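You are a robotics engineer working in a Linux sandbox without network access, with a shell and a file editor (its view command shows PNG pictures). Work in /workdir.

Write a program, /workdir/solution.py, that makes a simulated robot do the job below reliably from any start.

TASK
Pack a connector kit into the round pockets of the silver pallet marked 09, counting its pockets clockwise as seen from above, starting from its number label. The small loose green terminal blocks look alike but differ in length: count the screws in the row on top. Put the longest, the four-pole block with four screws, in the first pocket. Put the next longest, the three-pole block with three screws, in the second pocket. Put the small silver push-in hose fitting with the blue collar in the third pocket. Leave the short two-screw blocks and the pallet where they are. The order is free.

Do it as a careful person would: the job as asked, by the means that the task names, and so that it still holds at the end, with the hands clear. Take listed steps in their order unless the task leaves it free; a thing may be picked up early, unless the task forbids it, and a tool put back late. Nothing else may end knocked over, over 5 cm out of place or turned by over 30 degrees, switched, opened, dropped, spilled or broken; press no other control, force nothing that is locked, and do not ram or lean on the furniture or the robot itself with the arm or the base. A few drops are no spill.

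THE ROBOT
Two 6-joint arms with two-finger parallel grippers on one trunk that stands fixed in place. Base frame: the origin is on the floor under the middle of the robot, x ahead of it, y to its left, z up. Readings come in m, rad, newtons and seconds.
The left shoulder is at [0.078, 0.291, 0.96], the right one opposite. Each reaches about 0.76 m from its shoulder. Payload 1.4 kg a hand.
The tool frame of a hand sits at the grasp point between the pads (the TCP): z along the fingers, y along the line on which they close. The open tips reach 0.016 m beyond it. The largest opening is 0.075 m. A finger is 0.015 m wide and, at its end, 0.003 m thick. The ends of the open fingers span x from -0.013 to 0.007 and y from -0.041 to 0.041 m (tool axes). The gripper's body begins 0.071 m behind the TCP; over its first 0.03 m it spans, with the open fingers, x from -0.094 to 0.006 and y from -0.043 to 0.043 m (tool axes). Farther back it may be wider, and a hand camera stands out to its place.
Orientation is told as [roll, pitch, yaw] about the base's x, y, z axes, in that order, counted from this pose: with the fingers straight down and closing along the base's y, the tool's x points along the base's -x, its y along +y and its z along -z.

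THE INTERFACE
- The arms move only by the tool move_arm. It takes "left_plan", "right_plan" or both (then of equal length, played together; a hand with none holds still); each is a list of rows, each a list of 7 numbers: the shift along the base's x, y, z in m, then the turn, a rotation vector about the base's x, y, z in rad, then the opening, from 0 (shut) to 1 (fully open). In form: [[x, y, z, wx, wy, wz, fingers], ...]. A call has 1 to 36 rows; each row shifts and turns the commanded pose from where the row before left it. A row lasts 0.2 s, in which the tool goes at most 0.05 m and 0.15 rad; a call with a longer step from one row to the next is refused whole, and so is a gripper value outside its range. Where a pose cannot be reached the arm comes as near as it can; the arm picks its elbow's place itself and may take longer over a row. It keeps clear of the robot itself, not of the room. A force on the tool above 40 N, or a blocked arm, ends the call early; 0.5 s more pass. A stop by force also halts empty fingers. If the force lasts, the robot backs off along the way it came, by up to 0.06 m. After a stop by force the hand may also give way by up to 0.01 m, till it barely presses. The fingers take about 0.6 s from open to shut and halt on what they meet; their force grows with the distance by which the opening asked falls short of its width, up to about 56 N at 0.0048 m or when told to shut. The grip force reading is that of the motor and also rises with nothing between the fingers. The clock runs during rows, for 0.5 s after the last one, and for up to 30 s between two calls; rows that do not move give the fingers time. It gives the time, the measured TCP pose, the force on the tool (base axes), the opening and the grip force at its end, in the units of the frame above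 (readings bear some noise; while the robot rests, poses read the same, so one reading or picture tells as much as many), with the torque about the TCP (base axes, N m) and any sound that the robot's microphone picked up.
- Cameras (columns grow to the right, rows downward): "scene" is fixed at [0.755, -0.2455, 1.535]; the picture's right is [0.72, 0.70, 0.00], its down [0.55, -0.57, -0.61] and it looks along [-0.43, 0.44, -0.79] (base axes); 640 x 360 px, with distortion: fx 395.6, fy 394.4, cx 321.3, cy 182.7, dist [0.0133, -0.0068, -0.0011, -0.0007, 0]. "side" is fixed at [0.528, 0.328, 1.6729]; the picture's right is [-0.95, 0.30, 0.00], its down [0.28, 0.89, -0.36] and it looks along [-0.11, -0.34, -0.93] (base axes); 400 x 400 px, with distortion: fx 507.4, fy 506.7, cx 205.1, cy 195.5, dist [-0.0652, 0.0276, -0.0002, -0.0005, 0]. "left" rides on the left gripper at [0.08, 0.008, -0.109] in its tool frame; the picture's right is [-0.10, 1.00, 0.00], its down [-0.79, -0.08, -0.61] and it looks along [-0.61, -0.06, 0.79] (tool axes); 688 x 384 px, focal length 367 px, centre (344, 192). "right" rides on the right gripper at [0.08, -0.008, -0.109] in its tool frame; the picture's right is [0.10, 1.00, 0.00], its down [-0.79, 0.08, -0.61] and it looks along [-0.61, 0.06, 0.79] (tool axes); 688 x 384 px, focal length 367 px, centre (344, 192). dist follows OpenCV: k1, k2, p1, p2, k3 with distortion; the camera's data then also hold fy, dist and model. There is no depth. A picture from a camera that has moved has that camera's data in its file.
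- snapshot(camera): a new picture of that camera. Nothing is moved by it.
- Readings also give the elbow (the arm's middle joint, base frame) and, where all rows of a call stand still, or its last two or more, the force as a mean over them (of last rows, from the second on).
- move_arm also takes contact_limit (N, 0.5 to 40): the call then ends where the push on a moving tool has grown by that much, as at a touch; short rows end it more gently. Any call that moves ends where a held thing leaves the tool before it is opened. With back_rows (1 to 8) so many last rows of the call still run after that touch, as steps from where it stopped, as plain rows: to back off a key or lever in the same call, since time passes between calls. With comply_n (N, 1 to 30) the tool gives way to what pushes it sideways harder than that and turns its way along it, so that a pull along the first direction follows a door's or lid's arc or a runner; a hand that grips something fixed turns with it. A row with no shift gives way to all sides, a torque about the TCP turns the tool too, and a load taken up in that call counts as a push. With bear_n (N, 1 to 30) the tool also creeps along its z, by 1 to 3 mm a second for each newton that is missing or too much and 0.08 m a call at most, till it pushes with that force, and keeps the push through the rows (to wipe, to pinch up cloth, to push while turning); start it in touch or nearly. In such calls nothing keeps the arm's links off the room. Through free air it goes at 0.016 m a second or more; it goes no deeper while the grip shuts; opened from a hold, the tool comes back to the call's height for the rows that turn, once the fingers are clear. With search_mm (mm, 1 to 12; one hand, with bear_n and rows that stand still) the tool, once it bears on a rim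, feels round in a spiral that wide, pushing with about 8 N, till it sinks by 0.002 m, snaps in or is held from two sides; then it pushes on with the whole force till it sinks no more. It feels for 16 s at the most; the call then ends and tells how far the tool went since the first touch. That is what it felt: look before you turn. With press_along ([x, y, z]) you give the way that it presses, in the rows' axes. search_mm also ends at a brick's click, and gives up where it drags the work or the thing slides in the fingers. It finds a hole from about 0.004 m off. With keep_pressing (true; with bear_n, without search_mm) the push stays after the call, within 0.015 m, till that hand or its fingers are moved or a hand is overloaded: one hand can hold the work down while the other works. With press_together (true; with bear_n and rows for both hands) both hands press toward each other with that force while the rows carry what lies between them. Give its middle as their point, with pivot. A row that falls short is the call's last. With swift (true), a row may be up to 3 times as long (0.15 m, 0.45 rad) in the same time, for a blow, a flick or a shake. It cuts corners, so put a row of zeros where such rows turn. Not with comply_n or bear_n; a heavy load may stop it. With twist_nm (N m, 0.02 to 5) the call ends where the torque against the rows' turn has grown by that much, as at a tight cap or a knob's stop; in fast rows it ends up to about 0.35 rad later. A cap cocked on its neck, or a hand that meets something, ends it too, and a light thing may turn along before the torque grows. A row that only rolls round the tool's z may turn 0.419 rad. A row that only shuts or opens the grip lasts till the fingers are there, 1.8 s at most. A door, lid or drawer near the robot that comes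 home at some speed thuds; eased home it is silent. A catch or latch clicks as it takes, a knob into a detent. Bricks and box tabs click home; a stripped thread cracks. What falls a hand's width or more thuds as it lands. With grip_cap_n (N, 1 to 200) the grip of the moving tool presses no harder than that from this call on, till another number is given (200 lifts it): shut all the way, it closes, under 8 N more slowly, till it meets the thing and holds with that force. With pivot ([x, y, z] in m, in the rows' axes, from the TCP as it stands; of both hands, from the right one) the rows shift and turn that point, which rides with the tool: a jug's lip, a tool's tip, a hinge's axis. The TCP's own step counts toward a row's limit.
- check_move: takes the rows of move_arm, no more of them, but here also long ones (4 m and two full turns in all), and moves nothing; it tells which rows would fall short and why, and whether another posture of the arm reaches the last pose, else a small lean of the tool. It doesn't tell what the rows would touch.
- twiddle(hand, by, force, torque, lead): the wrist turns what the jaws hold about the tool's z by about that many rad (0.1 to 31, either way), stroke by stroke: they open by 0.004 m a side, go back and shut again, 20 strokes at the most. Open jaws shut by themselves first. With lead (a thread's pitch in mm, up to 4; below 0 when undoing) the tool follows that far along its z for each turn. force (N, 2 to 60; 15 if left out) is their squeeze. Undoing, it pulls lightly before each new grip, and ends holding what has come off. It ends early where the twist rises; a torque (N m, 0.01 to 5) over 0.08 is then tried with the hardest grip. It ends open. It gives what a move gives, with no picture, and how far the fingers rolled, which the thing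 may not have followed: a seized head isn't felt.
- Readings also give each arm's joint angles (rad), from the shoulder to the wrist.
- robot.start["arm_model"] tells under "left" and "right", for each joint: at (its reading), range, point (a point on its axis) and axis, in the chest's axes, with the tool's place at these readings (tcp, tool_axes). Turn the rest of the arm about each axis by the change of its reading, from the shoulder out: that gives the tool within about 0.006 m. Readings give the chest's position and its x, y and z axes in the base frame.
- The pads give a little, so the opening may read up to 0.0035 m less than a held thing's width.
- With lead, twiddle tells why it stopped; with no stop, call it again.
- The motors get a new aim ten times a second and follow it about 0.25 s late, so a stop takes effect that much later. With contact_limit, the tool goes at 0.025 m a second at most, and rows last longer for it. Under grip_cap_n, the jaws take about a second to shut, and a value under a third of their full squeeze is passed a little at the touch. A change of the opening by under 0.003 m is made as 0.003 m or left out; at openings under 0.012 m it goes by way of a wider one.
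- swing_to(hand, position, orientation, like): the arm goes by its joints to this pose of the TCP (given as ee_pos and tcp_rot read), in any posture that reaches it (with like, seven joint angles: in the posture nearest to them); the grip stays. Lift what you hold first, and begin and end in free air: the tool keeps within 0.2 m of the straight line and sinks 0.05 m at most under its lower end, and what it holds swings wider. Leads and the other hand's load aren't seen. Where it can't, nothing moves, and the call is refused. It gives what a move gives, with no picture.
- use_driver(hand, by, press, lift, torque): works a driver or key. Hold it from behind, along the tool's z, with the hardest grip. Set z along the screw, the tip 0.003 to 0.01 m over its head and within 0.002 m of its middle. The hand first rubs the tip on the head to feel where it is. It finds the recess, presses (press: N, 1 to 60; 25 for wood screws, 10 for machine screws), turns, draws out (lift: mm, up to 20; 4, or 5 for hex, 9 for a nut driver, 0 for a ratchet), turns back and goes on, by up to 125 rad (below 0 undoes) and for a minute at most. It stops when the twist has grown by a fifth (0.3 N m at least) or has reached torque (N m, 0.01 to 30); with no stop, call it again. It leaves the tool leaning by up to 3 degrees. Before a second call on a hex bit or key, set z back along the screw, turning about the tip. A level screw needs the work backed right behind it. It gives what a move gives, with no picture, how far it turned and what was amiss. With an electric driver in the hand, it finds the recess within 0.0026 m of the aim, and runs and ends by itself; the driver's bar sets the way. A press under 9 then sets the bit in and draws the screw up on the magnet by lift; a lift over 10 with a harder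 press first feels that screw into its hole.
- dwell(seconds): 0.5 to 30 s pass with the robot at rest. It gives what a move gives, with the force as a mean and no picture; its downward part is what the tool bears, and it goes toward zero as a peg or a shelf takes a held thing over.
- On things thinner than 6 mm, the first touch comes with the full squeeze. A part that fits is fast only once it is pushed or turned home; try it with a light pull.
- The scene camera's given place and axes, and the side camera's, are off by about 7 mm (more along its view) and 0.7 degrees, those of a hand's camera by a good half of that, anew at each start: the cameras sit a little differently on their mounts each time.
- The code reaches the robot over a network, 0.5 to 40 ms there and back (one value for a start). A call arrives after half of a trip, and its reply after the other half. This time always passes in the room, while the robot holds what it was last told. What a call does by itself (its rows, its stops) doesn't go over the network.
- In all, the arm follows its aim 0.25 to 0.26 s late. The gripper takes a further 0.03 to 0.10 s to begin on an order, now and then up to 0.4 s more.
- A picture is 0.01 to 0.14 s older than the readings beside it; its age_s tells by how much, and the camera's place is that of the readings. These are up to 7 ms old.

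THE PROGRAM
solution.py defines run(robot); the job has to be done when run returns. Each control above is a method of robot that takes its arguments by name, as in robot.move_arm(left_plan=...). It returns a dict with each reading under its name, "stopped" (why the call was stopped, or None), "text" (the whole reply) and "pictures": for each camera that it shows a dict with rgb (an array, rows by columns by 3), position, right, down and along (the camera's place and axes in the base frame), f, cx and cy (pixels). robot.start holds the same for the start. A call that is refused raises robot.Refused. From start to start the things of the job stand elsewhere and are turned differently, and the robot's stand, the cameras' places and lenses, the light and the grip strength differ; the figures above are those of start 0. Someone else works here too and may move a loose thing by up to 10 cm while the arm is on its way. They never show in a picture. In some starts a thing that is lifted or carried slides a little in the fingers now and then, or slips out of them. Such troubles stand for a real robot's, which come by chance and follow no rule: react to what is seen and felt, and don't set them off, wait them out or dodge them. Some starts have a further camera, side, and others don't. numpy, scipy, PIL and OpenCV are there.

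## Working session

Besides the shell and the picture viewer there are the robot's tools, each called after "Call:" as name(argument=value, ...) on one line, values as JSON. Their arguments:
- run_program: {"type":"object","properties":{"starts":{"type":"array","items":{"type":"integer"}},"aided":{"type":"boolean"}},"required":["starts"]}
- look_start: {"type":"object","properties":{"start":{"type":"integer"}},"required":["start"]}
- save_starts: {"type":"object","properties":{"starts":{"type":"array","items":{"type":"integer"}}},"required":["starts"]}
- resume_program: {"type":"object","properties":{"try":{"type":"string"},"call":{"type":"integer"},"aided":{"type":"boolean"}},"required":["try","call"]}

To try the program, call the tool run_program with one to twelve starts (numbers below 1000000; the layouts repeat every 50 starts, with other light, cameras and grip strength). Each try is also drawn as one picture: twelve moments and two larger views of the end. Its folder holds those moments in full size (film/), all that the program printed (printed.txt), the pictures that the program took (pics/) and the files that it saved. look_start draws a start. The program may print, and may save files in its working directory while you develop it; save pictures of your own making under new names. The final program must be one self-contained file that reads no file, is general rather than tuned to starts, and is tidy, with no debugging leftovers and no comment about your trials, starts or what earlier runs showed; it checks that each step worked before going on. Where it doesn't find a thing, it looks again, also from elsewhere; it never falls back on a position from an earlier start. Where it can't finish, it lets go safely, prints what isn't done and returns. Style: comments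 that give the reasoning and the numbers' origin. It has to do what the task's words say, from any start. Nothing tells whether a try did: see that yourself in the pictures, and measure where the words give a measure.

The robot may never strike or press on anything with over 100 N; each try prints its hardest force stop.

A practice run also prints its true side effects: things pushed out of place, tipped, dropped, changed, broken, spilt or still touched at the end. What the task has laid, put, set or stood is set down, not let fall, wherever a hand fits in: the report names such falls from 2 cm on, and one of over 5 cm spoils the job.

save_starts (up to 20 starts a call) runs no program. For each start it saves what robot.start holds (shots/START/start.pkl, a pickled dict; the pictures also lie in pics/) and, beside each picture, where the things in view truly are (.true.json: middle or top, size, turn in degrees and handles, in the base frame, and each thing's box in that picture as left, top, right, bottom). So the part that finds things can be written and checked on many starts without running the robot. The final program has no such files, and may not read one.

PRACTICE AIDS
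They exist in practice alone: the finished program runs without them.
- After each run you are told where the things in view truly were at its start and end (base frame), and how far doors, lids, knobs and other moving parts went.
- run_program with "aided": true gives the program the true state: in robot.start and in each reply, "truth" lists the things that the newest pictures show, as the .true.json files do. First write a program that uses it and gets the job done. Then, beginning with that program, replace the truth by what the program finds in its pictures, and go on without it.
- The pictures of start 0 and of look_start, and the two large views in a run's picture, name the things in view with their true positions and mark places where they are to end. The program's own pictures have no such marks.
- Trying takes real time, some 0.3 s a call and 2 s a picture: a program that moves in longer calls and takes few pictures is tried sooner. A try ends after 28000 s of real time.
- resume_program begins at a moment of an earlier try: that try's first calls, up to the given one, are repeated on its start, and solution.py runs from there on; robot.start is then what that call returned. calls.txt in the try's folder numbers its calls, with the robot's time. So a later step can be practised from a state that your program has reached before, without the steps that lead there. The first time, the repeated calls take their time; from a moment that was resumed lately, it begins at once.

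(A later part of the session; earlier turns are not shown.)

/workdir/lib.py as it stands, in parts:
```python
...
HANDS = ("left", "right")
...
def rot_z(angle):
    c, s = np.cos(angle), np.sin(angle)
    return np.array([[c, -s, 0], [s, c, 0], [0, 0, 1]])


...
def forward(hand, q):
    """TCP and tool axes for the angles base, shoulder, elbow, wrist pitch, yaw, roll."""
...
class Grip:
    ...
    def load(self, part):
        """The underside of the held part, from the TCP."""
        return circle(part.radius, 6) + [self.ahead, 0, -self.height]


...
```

Call:
run_program(starts=[4,7], aided=true)

```text
start 4: the program ran to its end; ended at 331 s after 218 calls; force stops 0; side effects: none; picture: runs/009_start4/film.png
truly, at the start (base frame, m): four-pole terminal block middle [0.636, -0.01, 0.787], turned -90.0 degrees; front right pocket of pallet nine top [0.492, 0.238, 0.811], turned -152.0 degrees; three-pole terminal block middle [0.546, 0.01, 0.787], turned -90.0 degrees; front left pocket of pallet nine top [0.554, 0.271, 0.811], turned -152.0 degrees; push-in fitting middle [0.647, -0.15, 0.79], turned -72.0 degrees; rear left pocket of pallet nine top [0.61, 0.166, 0.811], turned -152.0 degrees; conveyor pallet middle [0.546, 0.207, 0.797], turned -152.0 degrees
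truly, at the end (base frame, m): four-pole terminal block middle [0.636, -0.01, 0.787], turned -90.0 degrees; front right pocket of pallet nine top [0.492, 0.238, 0.811], turned -152.0 degrees; three-pole terminal block middle [0.546, 0.01, 0.787], turned -90.0 degrees; front left pocket of pallet nine top [0.554, 0.271, 0.811], turned -152.0 degrees; push-in fitting middle [0.647, -0.15, 0.79], turned -72.0 degrees; rear left pocket of pallet nine top [0.61, 0.166, 0.811], turned -152.0 degrees; conveyor pallet middle [0.546, 0.207, 0.797], turned -152.0 degrees; two-pole terminal block middle [0.626, -0.08, 0.787], turned -90.0 degrees; cylinder housing middle [0.742, -0.038, 0.796], turned -90.0 degrees; cylinder housing middle [0.742, -0.085, 0.796], turned -53.0 degrees; cylinder housing middle [0.788, -0.038, 0.796], turned 21.0 degrees; parts tray middle [0.765, -0.085, 0.791], turned -90.0 degrees; cylinder housing middle [0.742, -0.132, 0.796], turned -16.0 degrees; cylinder housing middle [0.788, -0.085, 0.796], turned 58.0 degrees; plug-in relay middle [0.802, 0.044, 0.789], turned -70.0 degrees; plug-in relay middle [0.821, 0.006, 0.789], turned -105.0 degrees
t=331.2 calls=218 pics=0 cpu=1

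start 7: the program ran to its end; ended at 330 s after 218 calls; force stops 0; side effects: none; picture: runs/009_start7/film.png
truly, at the start (base frame, m): four-pole terminal block middle [0.636, -0.11, 0.787], turned -90.0 degrees; front right pocket of pallet nine top [0.492, 0.138, 0.811], turned -107.0 degrees; three-pole terminal block middle [0.546, -0.09, 0.787], turned -90.0 degrees; front left pocket of pallet nine top [0.512, 0.205, 0.811], turned -107.0 degrees; push-in fitting middle [0.51, -0.207, 0.79], turned -5.0 degrees; rear left pocket of pallet nine top [0.626, 0.17, 0.811], turned -107.0 degrees; conveyor pallet middle [0.551, 0.154, 0.797], turned -107.0 degrees
truly, at the end (base frame, m): four-pole terminal block middle [0.636, -0.11, 0.787], turned -90.0 degrees; front right pocket of pallet nine top [0.492, 0.138, 0.811], turned -107.0 degrees; three-pole terminal block middle [0.546, -0.09, 0.787], turned -90.0 degrees; front left pocket of pallet nine top [0.512, 0.205, 0.811], turned -107.0 degrees; push-in fitting middle [0.51, -0.207, 0.79], turned -5.0 degrees; rear left pocket of pallet nine top [0.626, 0.17, 0.811], turned -107.0 degrees; conveyor pallet middle [0.551, 0.154, 0.797], turned -107.0 degrees; cylinder housing middle [0.742, -0.138, 0.796], turned -90.0 degrees; two-pole terminal block middle [0.626, -0.18, 0.787], turned -90.0 degrees; capacitor middle [0.742, 0.102, 0.796], turned -87.0 degrees; two-pole terminal block middle [0.78, 0.047, 0.787], turned -65.0 degrees; plug-in relay middle [0.802, -0.055, 0.789], turned -70.0 degrees; cylinder housing middle [0.788, -0.138, 0.796], turned 21.0 degrees; cylinder housing middle [0.742, -0.185, 0.796], turned -53.0 degrees; plug-in relay middle [0.821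, -0.094, 0.789], turned -105.0 degrees; circuit board middle [0.755, 0.14, 0.783], turned -87.0 degrees
t=329.7 calls=218 pics=0 cpu=1
```

```bash
cd /workdir && cat > t20.py <<'E'
from lib import *
import pickle
np.set_printoptions(precision=1,suppress=True,linewidth=170)
for run in ('009_start4','009_start7'):
    R=pickle.load(open(f'runs/{run}/R.pkl','rb'));print(run,sum(r[7] for r in R))
    for hand in HANDS:
        H=[r for r in R if r[0]==hand]
        A=np.array([r[5] for r in H]);Q=np.array([r[6] for r in H]);lag=(A-Q)[1:]*1e3;dA=np.diff(A,axis=0)*1e3
        ok=np.array([r[1] in('rand','up') and r[2]==p[2] for r,p in zip(H[1:],H)])
        s=hand
        for j in range(4):
            for sg in (-1,1):
                m=ok&(dA[:,j]*sg>(12 if j==0 else 28));s+=f' {"-+"[sg>0]}q{j} {lag[m,j].mean():.1f}±{lag[m,j].std():.1f}'
        print(s)
        for rr in (.42,.5,.56,.65):
            out=[]
            for r in H:
                if r[2]==rr and r[1] in('down','relax'):
                    e=rot_z(-r[3])@(forward(hand,r[6])[0]-forward(hand,r[5])[0])*1e3;out.append(e)
            out=np.array(out);print('  ',rr,'z',out[:,2],'rad',out[[0,1,5,7,8,12],0])
E
python3 t20.py
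```

```text
009_start4 0
left -q0 -3.9±1.2 +q0 4.6±1.3 -q1 -16.3±2.2 +q1 13.4±4.3 -q2 -10.2±7.5 +q2 5.6±4.0 -q3 -5.8±3.2 +q3 7.9±4.1
   0.42 z [-0.4  2.7  3.4  4.3  5.2  5.5  1.5  0.3  2.5  4.   4.8  5.9  6.1  1.2] rad [0.7 1.4 1.1 0.4 0.3 1.3]
   0.5 z [-5.4 -4.4 -2.8 -3.5 -3.  -2.2 -6.  -1.9 -1.9 -3.5 -3.  -1.9 -2.1 -5.9] rad [-1.  -0.5 -0.1 -1.  -0.4 -0.2]
   0.56 z [-5.3 -4.9 -4.3 -5.  -3.2 -3.9 -6.4 -7.  -6.9 -9.7 -8.1 -8.2 -7.2 -9.5] rad [-1.  -1.3 -0.6 -1.9 -1.3 -1.6]
   0.65 z [ 6.1  7.4  9.4  9.1  9.5 10.   6.1 -8.3 -3.5 -3.  -0.9 -1.9 -0.7 -4.4] rad [-0.1  0.6  1.3 -1.3 -0.1  0.2]
right -q0 -3.0±1.8 +q0 3.7±1.4 -q1 -17.0±4.7 +q1 12.2±3.5 -q2 -9.6±6.3 +q2 6.5±4.7 -q3 -7.8±3.7 +q3 6.5±5.5
   0.42 z [2.6 6.6 6.9 6.  6.8 6.6 2.6 7.1 5.8 7.8 6.  6.9 5.1 1.2] rad [-0.1  0.5  1.3  1.9  1.  -0.2]
   0.5 z [ 4.   5.7  5.5  6.1  6.4  6.2  1.7  1.1  1.6  2.2  4.2  1.7  1.2 -2.7] rad [-0.6  0.4  0.9 -0.6 -0.5 -0.6]
   0.56 z [ 6.3  5.4  5.7  7.7  5.   6.2  2.3 -5.3 -5.5 -5.2 -4.5 -3.7 -5.9 -9.8] rad [-0.2  0.2 -0.2 -0.2 -0.8 -1.3]
   0.65 z [ 8.2  9.9  9.5  9.4  9.2  8.5  4.6  7.3  7.5 10.6  7.7  7.3  8.   4.1] rad [1.  1.3 0.9 0.2 0.2 0.5]
009_start7 0
left -q0 -5.1±1.1 +q0 3.7±1.2 -q1 -15.2±3.0 +q1 11.4±2.9 -q2 -7.4±9.8 +q2 7.5±4.6 -q3 -7.4±3.0 +q3 6.6±4.5
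   0.42 z [6.6 5.4 5.9 6.2 5.4 4.7 0.8 1.4 2.4 5.  6.  6.6 6.7 2.7] rad [ 0.5  0.3 -0.4 -0.  -1.1  0.7]
   0.5 z [-4.4 -2.  -1.2 -0.9  0.8  0.8 -3.1  6.2  6.2  6.6  6.7  6.   7.   2.8] rad [-1.3 -1.  -0.2  0.1 -0.4  0.6]
   0.56 z [ 9.8  9.5  8.8  9.8  9.4  9.6  4.4 -3.9 -0.6  1.4  1.   2.5  1.  -1.8] rad [ 0.3  0.6  0.5 -2.2 -1.3 -1.2]
   0.65 z [-1.   1.5  0.9  3.2  5.9  6.8  2.7 10.8 12.5 11.2  9.7  7.9  8.8  5.1] rad [ 0.1 -0.3  0.2  0.6  0.3  0.8]
right -q0 -4.3±1.0 +q0 3.7±1.5 -q1 -17.4±2.4 +q1 12.0±8.2 -q2 -9.5±13.5 +q2 8.5±4.4 -q3 -7.2±3.1 +q3 9.0±8.6
   0.42 z [1.1 5.1 5.2 5.  4.9 5.3 1.4 6.6 5.5 4.3 5.4 4.3 5.2 1.4] rad [0.9 2.2 1.3 1.  1.6 0.7]
   0.5 z [ 2.1 -0.3 -0.2 -1.6  0.5  1.  -2.8 -3.4 -7.5 -6.1 -6.8 -8.5 -8.9 -5.9] rad [ 0.1 -0.6  0.2  0.3 -1.8 -2.1]
   0.56 z [-7.6 -5.3 -4.  -5.8 -3.9 -4.3 -8.1  0.3 -0.8 -1.9 -2.  -6.5 -5.5 -9.2] rad [-1.5 -1.  -0.7 -0.  -0.1 -1.7]
   0.65 z [-6.8 -4.8 -3.2 -5.3 -4.  -2.8 -6.6  3.3  0.4 -0.1  0.9  2.9  3.2 -0.6] rad [-1.  -0.9 -1.3 -0.  -0.2 -0.1]
```

```bash
cd /workdir && ls && wc -l src/* && cat build.sh && cat src/a_geom.py src/b_things.py
```

```text
an.py
build.sh
finger.pkl
fit_004_start22.pkl
fit_004_start9.pkl
kin.py
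lib.py
mont.py
o1.txt
o2.txt
pics
replay.py
runs
shots
solution.py
src
start0
t1.py
t10.py
t11.py
t12.py
t13.py
t14.py
t15.py
t16.py
t17.py
t18.py
t19.py
t2.py
t20.py
t3.py
t4.py
t5.py
t6.py
t7.py
t8.py
t9.py
v
vis0.py
x1.py
x2.py
  109 src/a_geom.py
  118 src/b_things.py
  152 src/c_belief.py
  319 src/d_vision.py
  117 src/e_arm.py
  110 src/f_world.py
  128 src/g_plan.py
  260 src/h_job.py
   51 src/z_dev.py
 1364 total
#!/bin/sh
cd /workdir
cat src/[a-h]_*.py > lib.py
if [ "$1" = final ]; then cp lib.py solution.py; else cat lib.py src/z_dev.py $1 > solution.py; fi
python3 -c "import solution"
import copy
import itertools
from dataclasses import dataclass

import cv2
import numpy as np
from scipy.linalg import block_diag
from scipy.ndimage import map_coordinates
from scipy.spatial.transform import Rotation

# ------------------------------------------------------------------ the robot
# Lengths in m, angles in rad, base frame unless said otherwise.

HANDS = ("left", "right")
SIDE = {"left": 1.0, "right": -1.0}
UP = np.array([0.0, 0.0, 1.0])
DOWN = np.diag([-1.0, 1.0, -1.0])  # tool axes at roll = pitch = yaw = 0
FULL_GAP = 0.075

# Link sizes, read off robot.start["arm_model"]; both arms are alike.
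SHOULDER_OUT, UPPER_ARM, WRIST_LINK = 0.020, 0.264, 0.074
FOREARM = np.array([-0.060, 0.0, 0.245])
WRIST_TO_TCP = np.array([0.044, 0.0, 0.1663])
FOREARM_LENGTH = np.linalg.norm(FOREARM)
STRAIGHT_ELBOW = np.arctan2(-FOREARM[0], FOREARM[2])
# Joint ranges less a margin for the servos' lag. The elbow stays 0.27 rad
# short of straight, where the arm could no longer correct its reach.
JOINT_LOW = np.array([-1.6, -1.3, STRAIGHT_ELBOW + 0.27, -1.45, -1.2, -1.95])
JOINT_HIGH = np.array([1.6, 1.95, 2.75, 1.48, 1.2, 1.95])


def turn(vector):
    return cv2.Rodrigues(np.asarray(vector, float))[0]


def rotvec(matrix):
    return Rotation.from_matrix(matrix).as_rotvec()


def rot_y(angle):
    c, s = np.cos(angle), np.sin(angle)
    return np.array([[c, 0, s], [0, 1, 0], [-s, 0, c]])


def rot_z(angle):
    c, s = np.cos(angle), np.sin(angle)
    return np.array([[c, -s, 0], [s, c, 0], [0, 0, 1]])


def wrap(angle, period=2 * np.pi):
    return (angle + period / 2) % period - period / 2


def tool_axes(yaw, pitch):
    """Fingers closing level, leaning forward by pitch toward the heading yaw."""
    return rot_z(yaw) @ rot_y(-pitch) @ DOWN


def arm_root(hand):
    return np.array([0.06, 0.3 * SIDE[hand], 0.96])


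def heading(hand, point):
    away = np.asarray(point)[:2] - arm_root(hand)[:2]
    return np.arctan2(away[1], away[0])


def reach(hand, point):
    return np.linalg.norm(np.asarray(point)[:2] - arm_root(hand)[:2])


def forward(hand, q):
    """TCP and tool axes for the angles base, shoulder, elbow, wrist pitch, yaw, roll."""
    base = rot_z(q[0])
    upper = base @ rot_y(q[1])
    lower = upper @ rot_y(q[2])
    wrist = lower @ rot_y(q[3])
    axes = wrist @ turn([-q[4], 0, 0]) @ rot_z(q[5])
    point = (arm_root(hand) + SHOULDER_OUT * base[:, 0] + UPPER_ARM * upper[:, 2]
             + lower @ FOREARM + WRIST_LINK * wrist[:, 2] + axes @ WRIST_TO_TCP)
    return point, axes


def inverse(hand, point, axes, least_elbow=STRAIGHT_ELBOW):
    """Closed-form inverse of forward(). Beyond reach, the wrist falls short toward the shoulder."""
    wrist = point - axes @ WRIST_TO_TCP - arm_root(hand)
    base = np.arctan2(wrist[1], wrist[0])
    local = rot_z(-base) @ axes
    lean = np.arctan2(local[0, 2], local[2, 2]) % (2 * np.pi)
    out = np.hypot(wrist[0], wrist[1]) - SHOULDER_OUT - WRIST_LINK * np.sin(lean)
    up = wrist[2] - WRIST_LINK * np.cos(lean)
    cosine = (out**2 + up**2 - UPPER_ARM**2 - FOREARM_LENGTH**2) / (2 * UPPER_ARM * FOREARM_LENGTH)
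    bend = max(np.arccos(np.clip(cosine, -1, 1)), least_elbow - STRAIGHT_ELBOW)
    shoulder = np.arctan2(out, up) - np.arctan2(FOREARM_LENGTH * np.sin(bend),
                                                UPPER_ARM + FOREARM_LENGTH * np.cos(bend))
    elbow = bend + STRAIGHT_ELBOW
    yaw = np.arcsin(np.clip(local[1, 2], -1, 1))
    rest = (rot_y(lean) @ turn([-yaw, 0, 0])).T @ local
    return np.array([base, shoulder, elbow, lean - shoulder - elbow, yaw, np.arctan2(rest[1, 0], rest[0, 0])])


def nominal_mount(hand):
    """The hand camera's place and axes (right, down, along) in the tool frame, as specified."""
    s = SIDE[hand]
    axes = [[-0.0975 * s, -0.7870, -0.6092], [0.9952, -0.0771 * s, -0.0597 * s], [0, -0.6121, 0.7908]]
    return np.array([0.080, 0.008 * s, -0.110]), Rotation.from_matrix(axes).as_matrix()


MOUNT = {hand: nominal_mount(hand) for hand in HANDS}


# ----------------------------------------------------------------- the things
# Sizes were measured in calibrated pictures of the hand cameras.

BENCH_Z, PALLET_TOP, POCKET_FLOOR = 0.780, 0.815, 0.811
WORK_AREA = np.array([[0.30, -0.45], [0.85, 0.45]])  # what the arms reach of the bench

# Pallet frame: origin amid the four pockets, x toward the number label. Seen
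# from above, clockwise leads from +x to -y, which gives the pockets' order.
POCKETS = np.array([[1, -1], [-1, -1], [-1, 1], [1, 1]]) * [0.0348, 0.0592]
POCKET_RADIUS = 0.021
LABEL = np.array([[0.046, -0.017], [0.054, 0.023]])  # corners of the print on the label
TOP_PLATE = np.array([0.058, 0.085])  # half sizes
PALLET_FOOT = np.array([[-0.068, -0.086], [0.064, 0.101]])  # corners of the black base

POLE_PITCH, BLOCK_DEPTH, BLOCK_HEIGHT = 0.00508, 0.0135, 0.014  # the green body, without pins
PINS = 0.0045  # what pins and screw heads add to the depth
SCREW_ROW = 0.0018  # the row on top lies this far off the middle
FITTING_LENGTH, FITTING_RADIUS, COLLAR_RADIUS, COLLAR_LENGTH = 0.020, 0.0062, 0.0055, 0.003

KIT = {"four-pole block": 0, "three-pole block": 1, "fitting": 2}  # and the index of its pocket


def place_points(points, pose, floor=0.0):
    """Points of a thing that stands at pose (x, y, yaw) on that floor."""
    return points @ rot_z(pose[2]).T + [pose[0], pose[1], floor]


def seen_from(pose, xy):
    """Bench positions in the frame of a thing at pose (x, y, yaw)."""
    return (np.asarray(xy)[..., :2] - pose[:2]) @ rot_z(pose[2])[:2, :2]


def circle(radius, count):
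    angle = np.arange(count) * 2 * np.pi / count
    return radius * np.c_[np.cos(angle), np.sin(angle), np.zeros(count)]


def box(low, high):
    return np.array(list(itertools.product(*zip(low, high))), float)


@dataclass(frozen=True, eq=False)
class Shape:
    """One way for a part to rest. Its origin lies on the floor, under its middle."""
    name: str
    colour: str
    painted: np.ndarray  # corners of the coloured body
    size: tuple  # along x, y, z; it is best gripped across y
    poles: int = 0  # screws that show on top
    fallen: bool = False


def all_shapes():
    shapes = []
    for poles, name in ((2, "two-pole block"), (3, "three-pole block"), (4, "four-pole block")):
        length = poles * POLE_PITCH
        x, y = BLOCK_DEPTH / 2, length / 2
        # On the side away from the pins, the last 4.5 mm are undercut by 4 mm.
        flat = np.vstack([box([-x, -y, 0], [x - 0.0045, y, BLOCK_HEIGHT]),
                          box([-x, -y, 0.004], [x, y, BLOCK_HEIGHT])])
        shapes.append(Shape(name, "green", flat, (BLOCK_DEPTH + PINS, length, BLOCK_HEIGHT), poles))
        for size in ((BLOCK_HEIGHT, length, BLOCK_DEPTH), (BLOCK_DEPTH, BLOCK_HEIGHT, length)):
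            corners = box([-size[0] / 2, -size[1] / 2, 0], [size[0] / 2, size[1] / 2, size[2]])
            shapes.append(Shape(name, "green", corners, size, fallen=True))
    width = 2 * FITTING_RADIUS
    collar = np.vstack([circle(COLLAR_RADIUS, 24) + UP * (FITTING_LENGTH - back) for back in (0, COLLAR_LENGTH)])
    lying = (collar - UP * FITTING_LENGTH / 2) @ rot_y(np.pi / 2).T + UP * FITTING_RADIUS
    shapes.append(Shape("fitting", "blue", collar, (width, width, FITTING_LENGTH)))
    shapes.append(Shape("fitting", "blue", lying, (FITTING_LENGTH, width, width), fallen=True))
    return shapes


SHAPES = all_shapes()


@dataclass(eq=False)
class Part:
    """A loose part as last seen."""
    shape: Shape
    pose: np.ndarray  # x, y, yaw
    floor: float
    distance: float  # of the camera that saw it
    whole: bool  # nothing hid it

    @property
    def middle(self):
        return np.r_[self.pose[:2], self.floor + self.shape.size[2] / 2]

    @property
    def radius(self):
        return np.hypot(*self.shape.size[:2]) / 2

    @property
    def is_sure(self):
        """From 0.3 m a pole is 6 px long, enough to count even through a soft lens."""
        return self.whole and self.distance < 0.3

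    @property
    def is_round(self):
        return self.shape.name == "fitting" and not self.shape.fallen


# A finger's silhouette in the tool frame, in mm, with y counted from the pad:
# down the outer edge on the camera's side, round the tip, up the inner back edge.
FINGER_EDGE = 1e-3 * np.array([
    [5.5, 23.2, -50.5], [5.5, 20.5, -43.5], [5.5, 17.5, -36.5], [5.5, 14.5, -29.5], [5.5, 11.5, -22.5],
    [5.5, 8.9, -16.5], [5.5, 6.9, -10.5], [5.5, 6.0, -5.5], [5.5, 5.1, -0.5], [5.5, 4.2, 4.5],
    [5.5, 3.4, 8.5], [5.5, 2.8, 12.0], [5.5, 1.0, 13.3], [-7.1, -0.1, 12.0], [-9.9, -0.2, 8.5],
    [-13.2, -0.2, 4.5], [-17.4, -0.2, -0.5], [-21.7, 0.0, -5.5], [-26.3, 0.3, -10.5],
    [-31.8, 0.7, -16.5], [-37.3, 1.1, -22.5], [-43.7, 1.6, -29.5]])
FINGER_TIP = 12  # index of the tip in FINGER_EDGE


def both_fingers(points, gap):
    points = points + [0, gap / 2, 0]
    return np.array([points, points * [1, -1, 1]])
```

```bash
cd /workdir && cat src/c_belief.py src/d_vision.py
```

```text
# ------------------------------------------------- pictures and what they tell
# The readings miss the true hand by up to 20 mm and 4 degrees. Nearly all of
# that is a constant offset in each joint and in the camera's mount, so one
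# Kalman filter learns these 12 errors per arm along with the places of the
# pallet and of the part in work.

JOINT_ERROR = [0.015, 0.012, 0.012, 0.040, 0.020, 0.030]  # standard deviations
MOUNT_ERROR = [0.004, 0.003, 0.0045, 0.006, 0.006, 0.006]
VIEW_SLOP = [0.0007] * 3 + [0.002] * 3  # what that model leaves unexplained in a picture
EDGE_BIAS = 0.8  # px; blur makes all outlines of a picture a little too wide or too narrow
BASE_PLAY = 0.0026  # backlash of the base joint, to each side
GRIPPER_ROW = 315  # the gripper's body fills the picture below this row


class View:
    """A hand camera's picture and the state of the arm that took it."""

    def __init__(self, hand, picture, play, gap):
        self.hand, self.gap = hand, gap
        self.focal = picture["f"]
        self.centre = np.array([picture["cx"], picture["cy"]]) - 0.5
        frame = np.column_stack([picture["right"], picture["down"], picture["along"]])
        axes = Rotation.from_matrix(frame).as_matrix() @ MOUNT[hand][1].T
        self.q = inverse(hand, picture["position"] - axes @ MOUNT[hand][0], axes)
        self.q[0] -= play

        rgb = picture["rgb"].astype(np.float32)
        self.gray = np.log(rgb.mean(2) + 8)
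        # The brighter half of any picture is bare gray bench, so it gives the white point.
        rgb = cv2.GaussianBlur(rgb, (0, 0), 0.6)
        pixels = rgb[:GRIPPER_ROW:4, ::4].reshape(-1, 3)
        bright = pixels[pixels.mean(1) >= np.percentile(pixels.mean(1), 60)]
        bright = bright[bright.max(1) <= max(250, np.percentile(bright.max(1), 20))] + 1
        white = np.median(bright / bright.mean(1, keepdims=True), axis=0)
        red, green, blue = np.moveaxis(np.log(rgb / white + 0.08 * np.median(bright)), 2, 0)
        # Scaled so that the parts' plastic reads about 1; the bench stays under 0.25.
        self.colour = {"green": (green - (red + blue) / 2 - abs(red - blue) / 4) / 0.28,
                       "blue": (blue - np.maximum(red, green)) / 0.45}


class Camera:
    """Where a view was taken from, given an arm's 12 errors."""

    def __init__(self, view, errors, slop=np.zeros(6)):
        self.view = view
        place, axes = MOUNT[view.hand]
        self.mount = place + errors[6:9], turn(errors[9:12]) @ axes
        tcp, tool = forward(view.hand, view.q + errors[:6])
        self.place = tcp + tool @ self.mount[0] + slop[:3]
        self.axes = turn(slop[3:]) @ tool @ self.mount[1]

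    def project(self, points, on_tool=False):
        place, axes = self.mount if on_tool else (self.place, self.axes)
        local = (points - place) @ axes
        return local[..., :2] / np.maximum(local[..., 2:], 0.01) * self.view.focal + self.view.centre

    def hit(self, pixel, z):
        """The point at height z that shows at this pixel; far off if the ray doesn't sink."""
        ray = self.axes @ np.r_[(pixel - self.view.centre) / self.view.focal, 1]
        return self.place + ray * (z - self.place[2]) / min(ray[2], -1e-3)

    def clear_field(self):
        """1 where the picture shows the room, 0 on and near the gripper and the border."""
        clear = np.zeros(self.view.gray.shape, np.uint8)
        clear[:GRIPPER_ROW] = 1
        roots = np.array([[-0.080, 0.002, -0.068], [0.006, 0.034, -0.075]])
        for finger in both_fingers(np.vstack([FINGER_EDGE, roots]), self.view.gap):
            cv2.fillPoly(clear, [self.project(finger, on_tool=True).round().astype(np.int32)], 0)
        return cv2.erode(clear, np.ones((7, 7), np.uint8), borderValue=0).astype(np.float32)


def sample(image, pixels):
    """Interpolated values; 0 outside the picture."""
    return map_coordinates(image, [pixels[..., 1], pixels[..., 0]], order=1)


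class Belief:
    """Mean and covariance of both arms' errors and of two poses (x, y, yaw)."""
    SLOTS = {"left": np.arange(12), "right": np.arange(12, 24),
             "pallet": np.arange(24, 27), "part": np.arange(27, 30)}

    def __init__(self):
        self.mean = np.zeros(30)
        self.cov = np.diag(np.r_[(JOINT_ERROR + MOUNT_ERROR) * 2, np.ones(6)] ** 2)

    def __getitem__(self, name):
        return self.mean[self.SLOTS[name]]

    def camera(self, view):
        return Camera(view, self[view.hand])

    def restart(self, name, pose):
        """Take pose as a mere guess, good to 3 cm and 0.1 rad."""
        slot = self.SLOTS[name]
        self.mean[slot] = pose
        self.cov[slot, :] = self.cov[:, slot] = 0
        self.cov[slot, slot] = np.array([0.03, 0.03, 0.1]) ** 2

    def drift(self, hand, travel):
        """The offsets change a little with posture, so recent pictures count for more."""
        slot = self.SLOTS[hand][:6]
        self.cov[slot, slot] += 0.0015**2 * abs(travel)

    def accept(self, fit):
        """Carry a finished fit over to all that is correlated with it."""
        slot, size = fit.slot, len(fit.slot)
        prior = self.cov[np.ix_(slot, slot)]
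        gain = np.linalg.solve(prior, self.cov[slot]).T
        self.mean += gain @ (fit.values[:size] - self.mean[slot])
        self.cov += gain @ (fit.cov[:size, :size] - prior) @ gain.T
        self.cov = (self.cov + self.cov.T) / 2


class Fit:
    """Fits one arm's errors and one thing's pose to one view, with the belief as prior.

    A model is a function of (camera, the thing's pose, edge bias in px).
    """

    def __init__(self, belief, view, name):
        self.view = view
        self.slot = np.r_[belief.SLOTS[view.hand], belief.SLOTS[name]]
        self.prior = np.r_[belief.mean[self.slot], np.zeros(7)]
        self.cov = block_diag(belief.cov[np.ix_(self.slot, self.slot)], np.diag(np.r_[VIEW_SLOP, EDGE_BIAS] ** 2))
        self.root = np.linalg.cholesky(self.cov)
        self.shift = np.zeros(len(self.prior))  # from the prior, in standard deviations

    @property
    def values(self):
        return self.prior + self.root @ self.shift

    @property
    def surprise(self):
        return np.linalg.norm(self.shift)

    def evaluate(self, model, shift=None):
        values = self.values if shift is None else self.prior + self.root @ shift
        return model(Camera(self.view, values[:12], values[15:21]), values[12:15], values[21])

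    def solve(self, misfit, rounds):
        """Gauss-Newton on a misfit in standard deviations; Cauchy weights mute outliers."""
        unit = np.eye(len(self.shift))
        for _ in range(rounds):
            error = self.evaluate(misfit)
            slope = np.array([self.evaluate(misfit, self.shift + 1e-4 * step) - error for step in unit]) / 1e-4
            weighted = slope / (1 + (error / max(1.0, 2 * np.median(abs(error)))) ** 2)
            information = unit + weighted @ slope.T
            self.shift = self.shift - np.linalg.solve(information, self.shift + weighted @ error)
        self.cov = self.root @ np.linalg.solve(information, self.root.T)
        return self.evaluate(misfit)


# --------------------------------------------------------------- fitting edges
# Fingers and pocket rims are both darker inside than outside. An outline is a
# model that gives pixels on such an edge and the unit normals toward the bright side.

def with_normals(pixels, ahead, bias):
    along = ahead - pixels
    along /= np.linalg.norm(along, axis=1, keepdims=True) + 1e-12
    normals = along[:, ::-1] * [-1, 1]
    return pixels + bias * normals, normals


def finger_outline(camera, pose, bias):
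    along = np.vstack([np.gradient(FINGER_EDGE[:FINGER_TIP], axis=0), [0, -0.003, 0],
                       np.gradient(FINGER_EDGE[FINGER_TIP + 1:], axis=0)])
    points = both_fingers(FINGER_EDGE, camera.view.gap).reshape(-1, 3)
    ahead = points + 0.01 * np.vstack([along, -along * [1, -1, 1]])
    return with_normals(camera.project(points, True), camera.project(ahead, True), 0.3 * bias)


RIMS = np.vstack([circle(POCKET_RADIUS, 36) + np.r_[pocket, 0] for pocket in POCKETS])
RIMS_AHEAD = RIMS + 0.01 * np.tile(np.cross(UP, circle(POCKET_RADIUS, 36)), (4, 1))


def rim_outline(camera, pose, bias):
    # The brightness step lies 0.7 px inside the rim on average.
    return with_normals(camera.project(place_points(RIMS, pose, PALLET_TOP)),
                        camera.project(place_points(RIMS_AHEAD, pose, PALLET_TOP)), bias - 0.7)


def edge_directions(gray, blur):
    """The brightness gradient, scaled so that faint and strong edges count nearly alike."""
    smooth = cv2.GaussianBlur(gray, (0, 0), blur)
    gradient = np.array([cv2.Sobel(smooth, -1, 1, 0), cv2.Sobel(smooth, -1, 0, 1)]) / 8
    return gradient / (np.hypot(*gradient) + 0.02)


def rough_matches(fit, outline, clear):
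    """Draws outlines from the prior, slides each over the picture and gives the best three."""
    shifts = np.random.default_rng(0).normal(size=(80, len(fit.shift))) * 1.1
    shifts[0] = 0
    drawn = [fit.evaluate(outline, shift) for shift in shifts]
    usable = sample(clear, drawn[0][0]) > 0.5
    if usable.sum() < 12:
        return []
    offsets = np.array([(pixels - drawn[0][0])[usable].mean(0) for pixels, _ in drawn])
    span = int(np.clip(3 * offsets.std(0).max(), 6, 70))
    # One map for each of 16 normals: a sharp edge that faces that way scores, any other costs a little.
    x, y = edge_directions(fit.view.gray, 1.0) * clear
    strength, facing = x**2 + y**2, np.arctan2(y, x)
    maps = [np.pad(cv2.GaussianBlur(strength * (np.maximum(np.cos(facing - angle), 0) ** 6 - 0.1), (0, 0), 1.5), span)
            for angle in np.arange(16, dtype=np.float32) * np.float32(np.pi / 8)]
    height, width = clear.shape
    step = 1 + usable.sum() // 80
    matches = []
    for (pixels, normals), offset in zip(drawn, offsets):
        pixels = pixels - offset
        ways = (np.arctan2(normals[:, 1], normals[:, 0]) * 8 / np.pi).round().astype(int) % 16
        score = np.zeros((2 * span + 1,) * 2, np.float32)
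        for (x, y), way in zip(pixels[::step].round().astype(int), ways[::step]):
            if 0 <= x < width and 0 <= y < height:
                score += maps[way][y:y + 2 * span + 1, x:x + 2 * span + 1]
        row, column = np.unravel_index(score.argmax(), score.shape)
        matches.append((score.max(), pixels + [column - span, row - span]))
    return [(pixels, usable) for _, pixels in sorted(matches, key=lambda match: -match[0])[:3]]


def fit_outline(fit, outline, clear):
    """Gives the best fit, how many points lie on an edge and how many are in view."""
    gray = cv2.GaussianBlur(fit.view.gray, (0, 0), 0.7)
    best = None, 0, 0
    for goal, usable in rough_matches(fit, outline, clear):
        trial = copy.copy(fit)
        trial.solve(lambda *state: (outline(*state)[0] - goal)[usable].ravel() / 6, 3)
        for radius in (6, 4, 3, 2, 2):
            pixels, normals = trial.evaluate(outline)
            steps = np.arange(-radius - 0.5, radius + 0.51, 0.25)
            lines = pixels[:, None] + steps[:, None] * normals[:, None]
            profile = sample(gray, lines)
            rise = profile[:, 4:] - profile[:, :-4]  # over one pixel
            # While the search is wide, a strong edge must not outvote a near one.
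            merit = np.minimum(rise, 0.1) + 0.1 * rise - 0.004 * abs(steps[2:-2]) if radius > 3 else rise
            found = pixels + steps[2:-2][merit.argmax(1), None] * normals
            in_view = sample(clear, lines).min(1) > 0.99
            weight = np.clip(rise.max(1) / 0.04, 0, 1) * in_view

            def off_edge(*state):
                return np.sum((outline(*state)[0] - found) * normals, axis=1)

            trial.solve(lambda *state: off_edge(*state) * weight / (radius / 2), 2)
        hits = np.sum(weight * (abs(trial.evaluate(off_edge)) < 0.8))
        if hits > best[1]:
            best = trial, hits, in_view.sum()
    return best


def sight_fingers(belief, view):
    """Learns from the fingers' outline how the camera sits on the hand."""
    clear = np.zeros(view.gray.shape, np.float32)
    clear[:GRIPPER_ROW + 15] = 1
    fit, hits, in_view = fit_outline(Fit(belief, view, "part"), finger_outline, clear)
    good = hits > 0.7 * max(in_view, 30) and fit.surprise < 7
    if good:
        belief.accept(fit)
    return good


# ------------------------------------------------------------------ the pallet

def silver_field(camera):
    """The clear field less all that is coloured or near black, whose edges would outvote the faint rims."""
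    gray = camera.view.gray
    bright = cv2.GaussianBlur(gray, (0, 0), 3) > np.percentile(gray, 85) - 0.8
    return camera.clear_field() * bright * (cv2.dilate(np.maximum(*camera.view.colour.values()), None) < 0.5)


def sight_pallet(belief, view):
    """Updates the belief from the rims; gives how many of their points showed, 0 if they aren't as expected."""
    fit, hits, in_view = fit_outline(Fit(belief, view, "pallet"), rim_outline, silver_field(belief.camera(view)))
    if hits < 0.6 * max(in_view, 30) or fit.surprise > 7:
        return 0
    belief.accept(fit)
    return hits


def top_view(camera, image, z, cell):
    """The work area at height z as seen from straight above; rows are y, columns x."""
    x, y = np.meshgrid(*(np.arange(low, high, cell) for low, high in WORK_AREA.T))
    pixels = camera.project(np.dstack([x, y, np.full_like(x, z)])).astype(np.float32)
    return cv2.remap(image, pixels[..., 0], pixels[..., 1], cv2.INTER_LINEAR)


def guess_pallet(camera):
    """The pose, up to a half turn, at which four rings best match the pockets."""
    cell = 0.0015
    silver = cv2.erode(top_view(camera, silver_field(camera), PALLET_TOP, cell), np.ones((3, 3), np.uint8))
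    x, y = edge_directions(top_view(camera, camera.view.gray, PALLET_TOP, cell), 0.7) * silver
    # With all angles doubled, edges along a ring add up and a straight edge cancels out.
    edges = (x + 1j * y) ** 2
    x, y = np.meshgrid(*[np.arange(-18, 19)] * 2)
    ring = np.exp(-((np.hypot(x, y) - POCKET_RADIUS / cell + 1) / 2) ** 2 + 2j * np.arctan2(y, x))
    rings = sum(cv2.filter2D(np.float32(part(edges)), -1, part(ring)) for part in (np.real, np.imag))
    # An arm that isn't calibrated yet stretches the pattern by up to a tenth.
    rings = cv2.GaussianBlur(cv2.dilate(np.maximum(rings, 0) ** 2, np.ones((7, 7), np.uint8)), (0, 0), 1.5)
    best = -np.inf, None
    for yaw in np.radians(np.arange(0, 180, 3)):
        steps = (POCKETS @ rot_z(yaw)[:2, :2].T / cell).round().astype(int)
        score = sum(np.roll(rings, -step[::-1], (0, 1)) for step in steps)
        row, column = np.unravel_index(score.argmax(), score.shape)
        if score.max() > best[0]:
            best = score.max(), np.r_[WORK_AREA[0] + cell * np.array([column, row]), yaw]
    return best[1]


def label_evidence(camera, pose):
    """Above 0 if the dark print lies on the +x side of pose, below 0 if on the other."""
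    x, y = np.meshgrid(*(np.arange(low, high, 0.0005) for low, high in LABEL.T))
    patch = np.c_[x.ravel(), y.ravel(), np.zeros(x.size)]
    clear, contrast = camera.clear_field(), []
    for half_turn in (0, np.pi):
        pixels = camera.project(place_points(patch, pose + [0, 0, half_turn], PALLET_TOP))
        if sample(clear, pixels).min() < 0.5:
            return 0.0
        contrast.append(np.diff(np.percentile(sample(camera.view.gray, pixels), [10, 90]))[0])
    return contrast[0] - contrast[1]


def floor_at(pallet, xy):
    local = seen_from(pallet, xy)
    if np.linalg.norm(local - POCKETS, axis=1).min() < POCKET_RADIUS - 0.005:
        return POCKET_FLOOR
    return PALLET_TOP if (abs(local) < TOP_PLATE).all() else BENCH_Z


# ------------------------------------------------------------------- the parts
# The coloured bodies are convex, so an outline is told by how far it extends in
# each of 24 directions. A direction whose farthest point is hidden is left out.

DIRECTIONS = circle(1.0, 24)[:, :2]


@dataclass
class Blob:
    colour: str
    centre: np.ndarray
    directions: np.ndarray
    extents: np.ndarray


def find_blobs(camera):
    """Green and blue patches that lie alone, unlike those on boards and in trays."""
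    view, clear = camera.view, camera.clear_field()
    coloured = np.maximum(*view.colour.values()) > 0.35
    blobs = []
    for colour, strength in view.colour.items():
        mask = cv2.morphologyEx((strength > 0.35).astype(np.uint8), cv2.MORPH_CLOSE, np.ones((3, 3), np.uint8))
        _, labels, stats, centres = cv2.connectedComponentsWithStats(mask)
        for label, (x, y, width, height, area) in enumerate(stats):
            if label == 0 or area < 12 or max(width, height) > 130:
                continue
            corner = np.maximum([x - 8, y - 8], 0)
            window = np.s_[corner[1]:y + height + 8, corner[0]:x + width + 8]
            own = (labels[window] == label).astype(np.uint8)
            near, around = (cv2.dilate(own, np.ones((size, size), np.uint8)) > 0 for size in (5, 15))
            if strength[window][own > 0].max() < 0.6 or coloured[window][around & ~near].mean() > 0.25:
                continue
            fine = cv2.resize(strength[window] * near, None, fx=4, fy=4, interpolation=cv2.INTER_LINEAR)
            points = (np.argwhere(fine > 0.4)[:, ::-1] + 0.5) / 4 - 0.5 + corner
            spread = points @ DIRECTIONS.T
            # Along a straight side, the whole side has to be in view.
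            hidden = sample(clear, points) < 0.5
            seen = ~(hidden[:, None] & (spread > spread.max(0) - 0.5)).any(0)
            if seen.sum() >= 12:
                blobs.append(Blob(colour, centres[label], DIRECTIONS[seen], spread.max(0)[seen]))
    return blobs


def extent_error(blob, pixels):
    """By how many px the outline of these pixels passes the blob's, direction by direction."""
    return (pixels @ blob.directions.T).max(-2) - blob.extents


def screw_contrast(camera, part):
    """How much paler the top is on each screw than on the plastic beside it; the weakest counts."""
    poles = part.shape.poles
    y = (np.arange(2 * poles - 1) - poles + 1) * POLE_PITCH / 2
    row = np.c_[np.full_like(y, -SCREW_ROW), y, np.full_like(y, BLOCK_HEIGHT)]
    best = -1.0
    for nudge in itertools.product((-0.0007, 0, 0.0007), (-0.0007, 0, 0.0007), [0]):
        green = sample(camera.view.colour["green"], camera.project(place_points(row + nudge, part.pose, part.floor)))
        screws, between = green[::2], green[1::2]
        best = max(best, (between - np.maximum(screws[:-1], screws[1:])).min())
    return best


def barrel_contrast(camera, part):
    """How much the fitting's metal body differs from what lies to both sides of it."""
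    axis = np.array([1.0, 0, 0]) if part.shape.fallen else UP
    middle = UP * part.shape.size[2] / 2
    spine = place_points(middle + np.linspace(-0.008, 0.003, 8)[:, None] * axis, part.pose, part.floor)
    across = np.cross(spine[-1] - spine[0], spine[0] - camera.place)
    across *= FITTING_RADIUS / np.linalg.norm(across)
    steps = np.linspace(0.6, 1.4, 7)[:, None, None]
    sides = [sample(camera.view.gray, camera.project(spine + side * steps * across)) for side in (1, -1)]
    return min(abs(gray[2:] - gray[:-2]).max(0).mean() for gray in sides)


def match_shape(camera, blob, shape, floor):
    """For each of 72 yaws, the part that would show as this blob, and the misfit in px."""
    yaws = np.radians(np.arange(0, 360, 5))
    bodies = np.array([shape.painted @ rot_z(yaw).T for yaw in yaws]) + UP * floor
    middles = (bodies.max(1) + bodies.min(1)) / 2
    height = middles[0, 2]
    places = camera.hit(blob.centre, height) - middles
    design = np.c_[blob.directions, np.ones(len(blob.directions))]
    # Shift and edge bias are solved for; the extra row holds the bias near 0.
    solver = np.linalg.pinv(np.vstack([design, [0, 0, 2.0]]))[:, :-1]
    for _ in range(2):
        error = extent_error(blob, camera.project(bodies + places[:, None]))
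        solved = error @ solver.T
        pixels = camera.project(middles + places) - solved[:, :2]
        places = np.array([camera.hit(pixel, height) for pixel in pixels]) - middles
    misfit = np.sqrt(np.mean((error - solved @ design.T) ** 2, axis=1) + 0.15 * solved[:, 2] ** 2)
    distance = np.linalg.norm(places[0] + middles[0] - camera.place)
    whole = len(blob.directions) == len(DIRECTIONS)
    return [Part(shape, np.r_[place[:2], yaw], floor, distance, whole) for place, yaw in zip(places, yaws)], misfit


def identify(camera, blob, pallet):
    """The part that best explains a blob, or None.

    Blocks are told apart by their outline and by the screws on top, and a fitting
    that stands from one that lies by where its metal body shows.
    """
    best, best_cost = None, np.inf
    for floor in (BENCH_Z, POCKET_FLOOR, PALLET_TOP):
        spot = camera.hit(blob.centre, floor + 0.01)[:2]
        if (spot < WORK_AREA[0]).any() or (spot > WORK_AREA[1]).any():
            continue
        if floor > BENCH_Z and (abs(seen_from(pallet, spot)) > TOP_PLATE + 0.02).any():
            continue
        for shape in (shape for shape in SHAPES if shape.colour == blob.colour):
            parts, misfits = match_shape(camera, blob, shape, floor)
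            one_mm = 0.001 * camera.view.focal / parts[0].distance
            limit = min(misfits.min() + 0.6, max(1.2, one_mm))
            for part, misfit in zip(parts, misfits):
                if misfit > limit or floor_at(pallet, part.pose) != floor:
                    continue
                cost = misfit + 0.25 * shape.fallen
                if shape.poles:
                    cost -= 3 * np.clip(screw_contrast(camera, part), 0, 0.2)
                if shape.name == "fitting":
                    cost -= 3 * min(barrel_contrast(camera, part), 0.3)
                if cost < best_cost:
                    best, best_cost = part, cost
    return best


def sight_part(belief, view, part):
    """Updates the belief from the part's outline, if it is where the belief expects it."""
    camera = belief.camera(view)
    expected = camera.project(place_points(part.shape.painted, belief["part"], part.floor)).mean(0)
    blobs = [blob for blob in find_blobs(camera) if blob.colour == part.shape.colour]
    if not blobs:
        return False
    blob = min(blobs, key=lambda blob: np.linalg.norm(blob.centre - expected))

    def misfit(camera, pose, bias):
        pixels = camera.project(place_points(part.shape.painted, pose, part.floor))
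        return (extent_error(blob, pixels) + bias) / 1.5  # neighbouring directions err alike

    fit = Fit(belief, view, "part")
    error = fit.solve(misfit, 6)
    good = fit.surprise < 6 and np.median(abs(error)) < 1.0
    if good:
        belief.accept(fit)
        part.pose = belief["part"]
    return good
```

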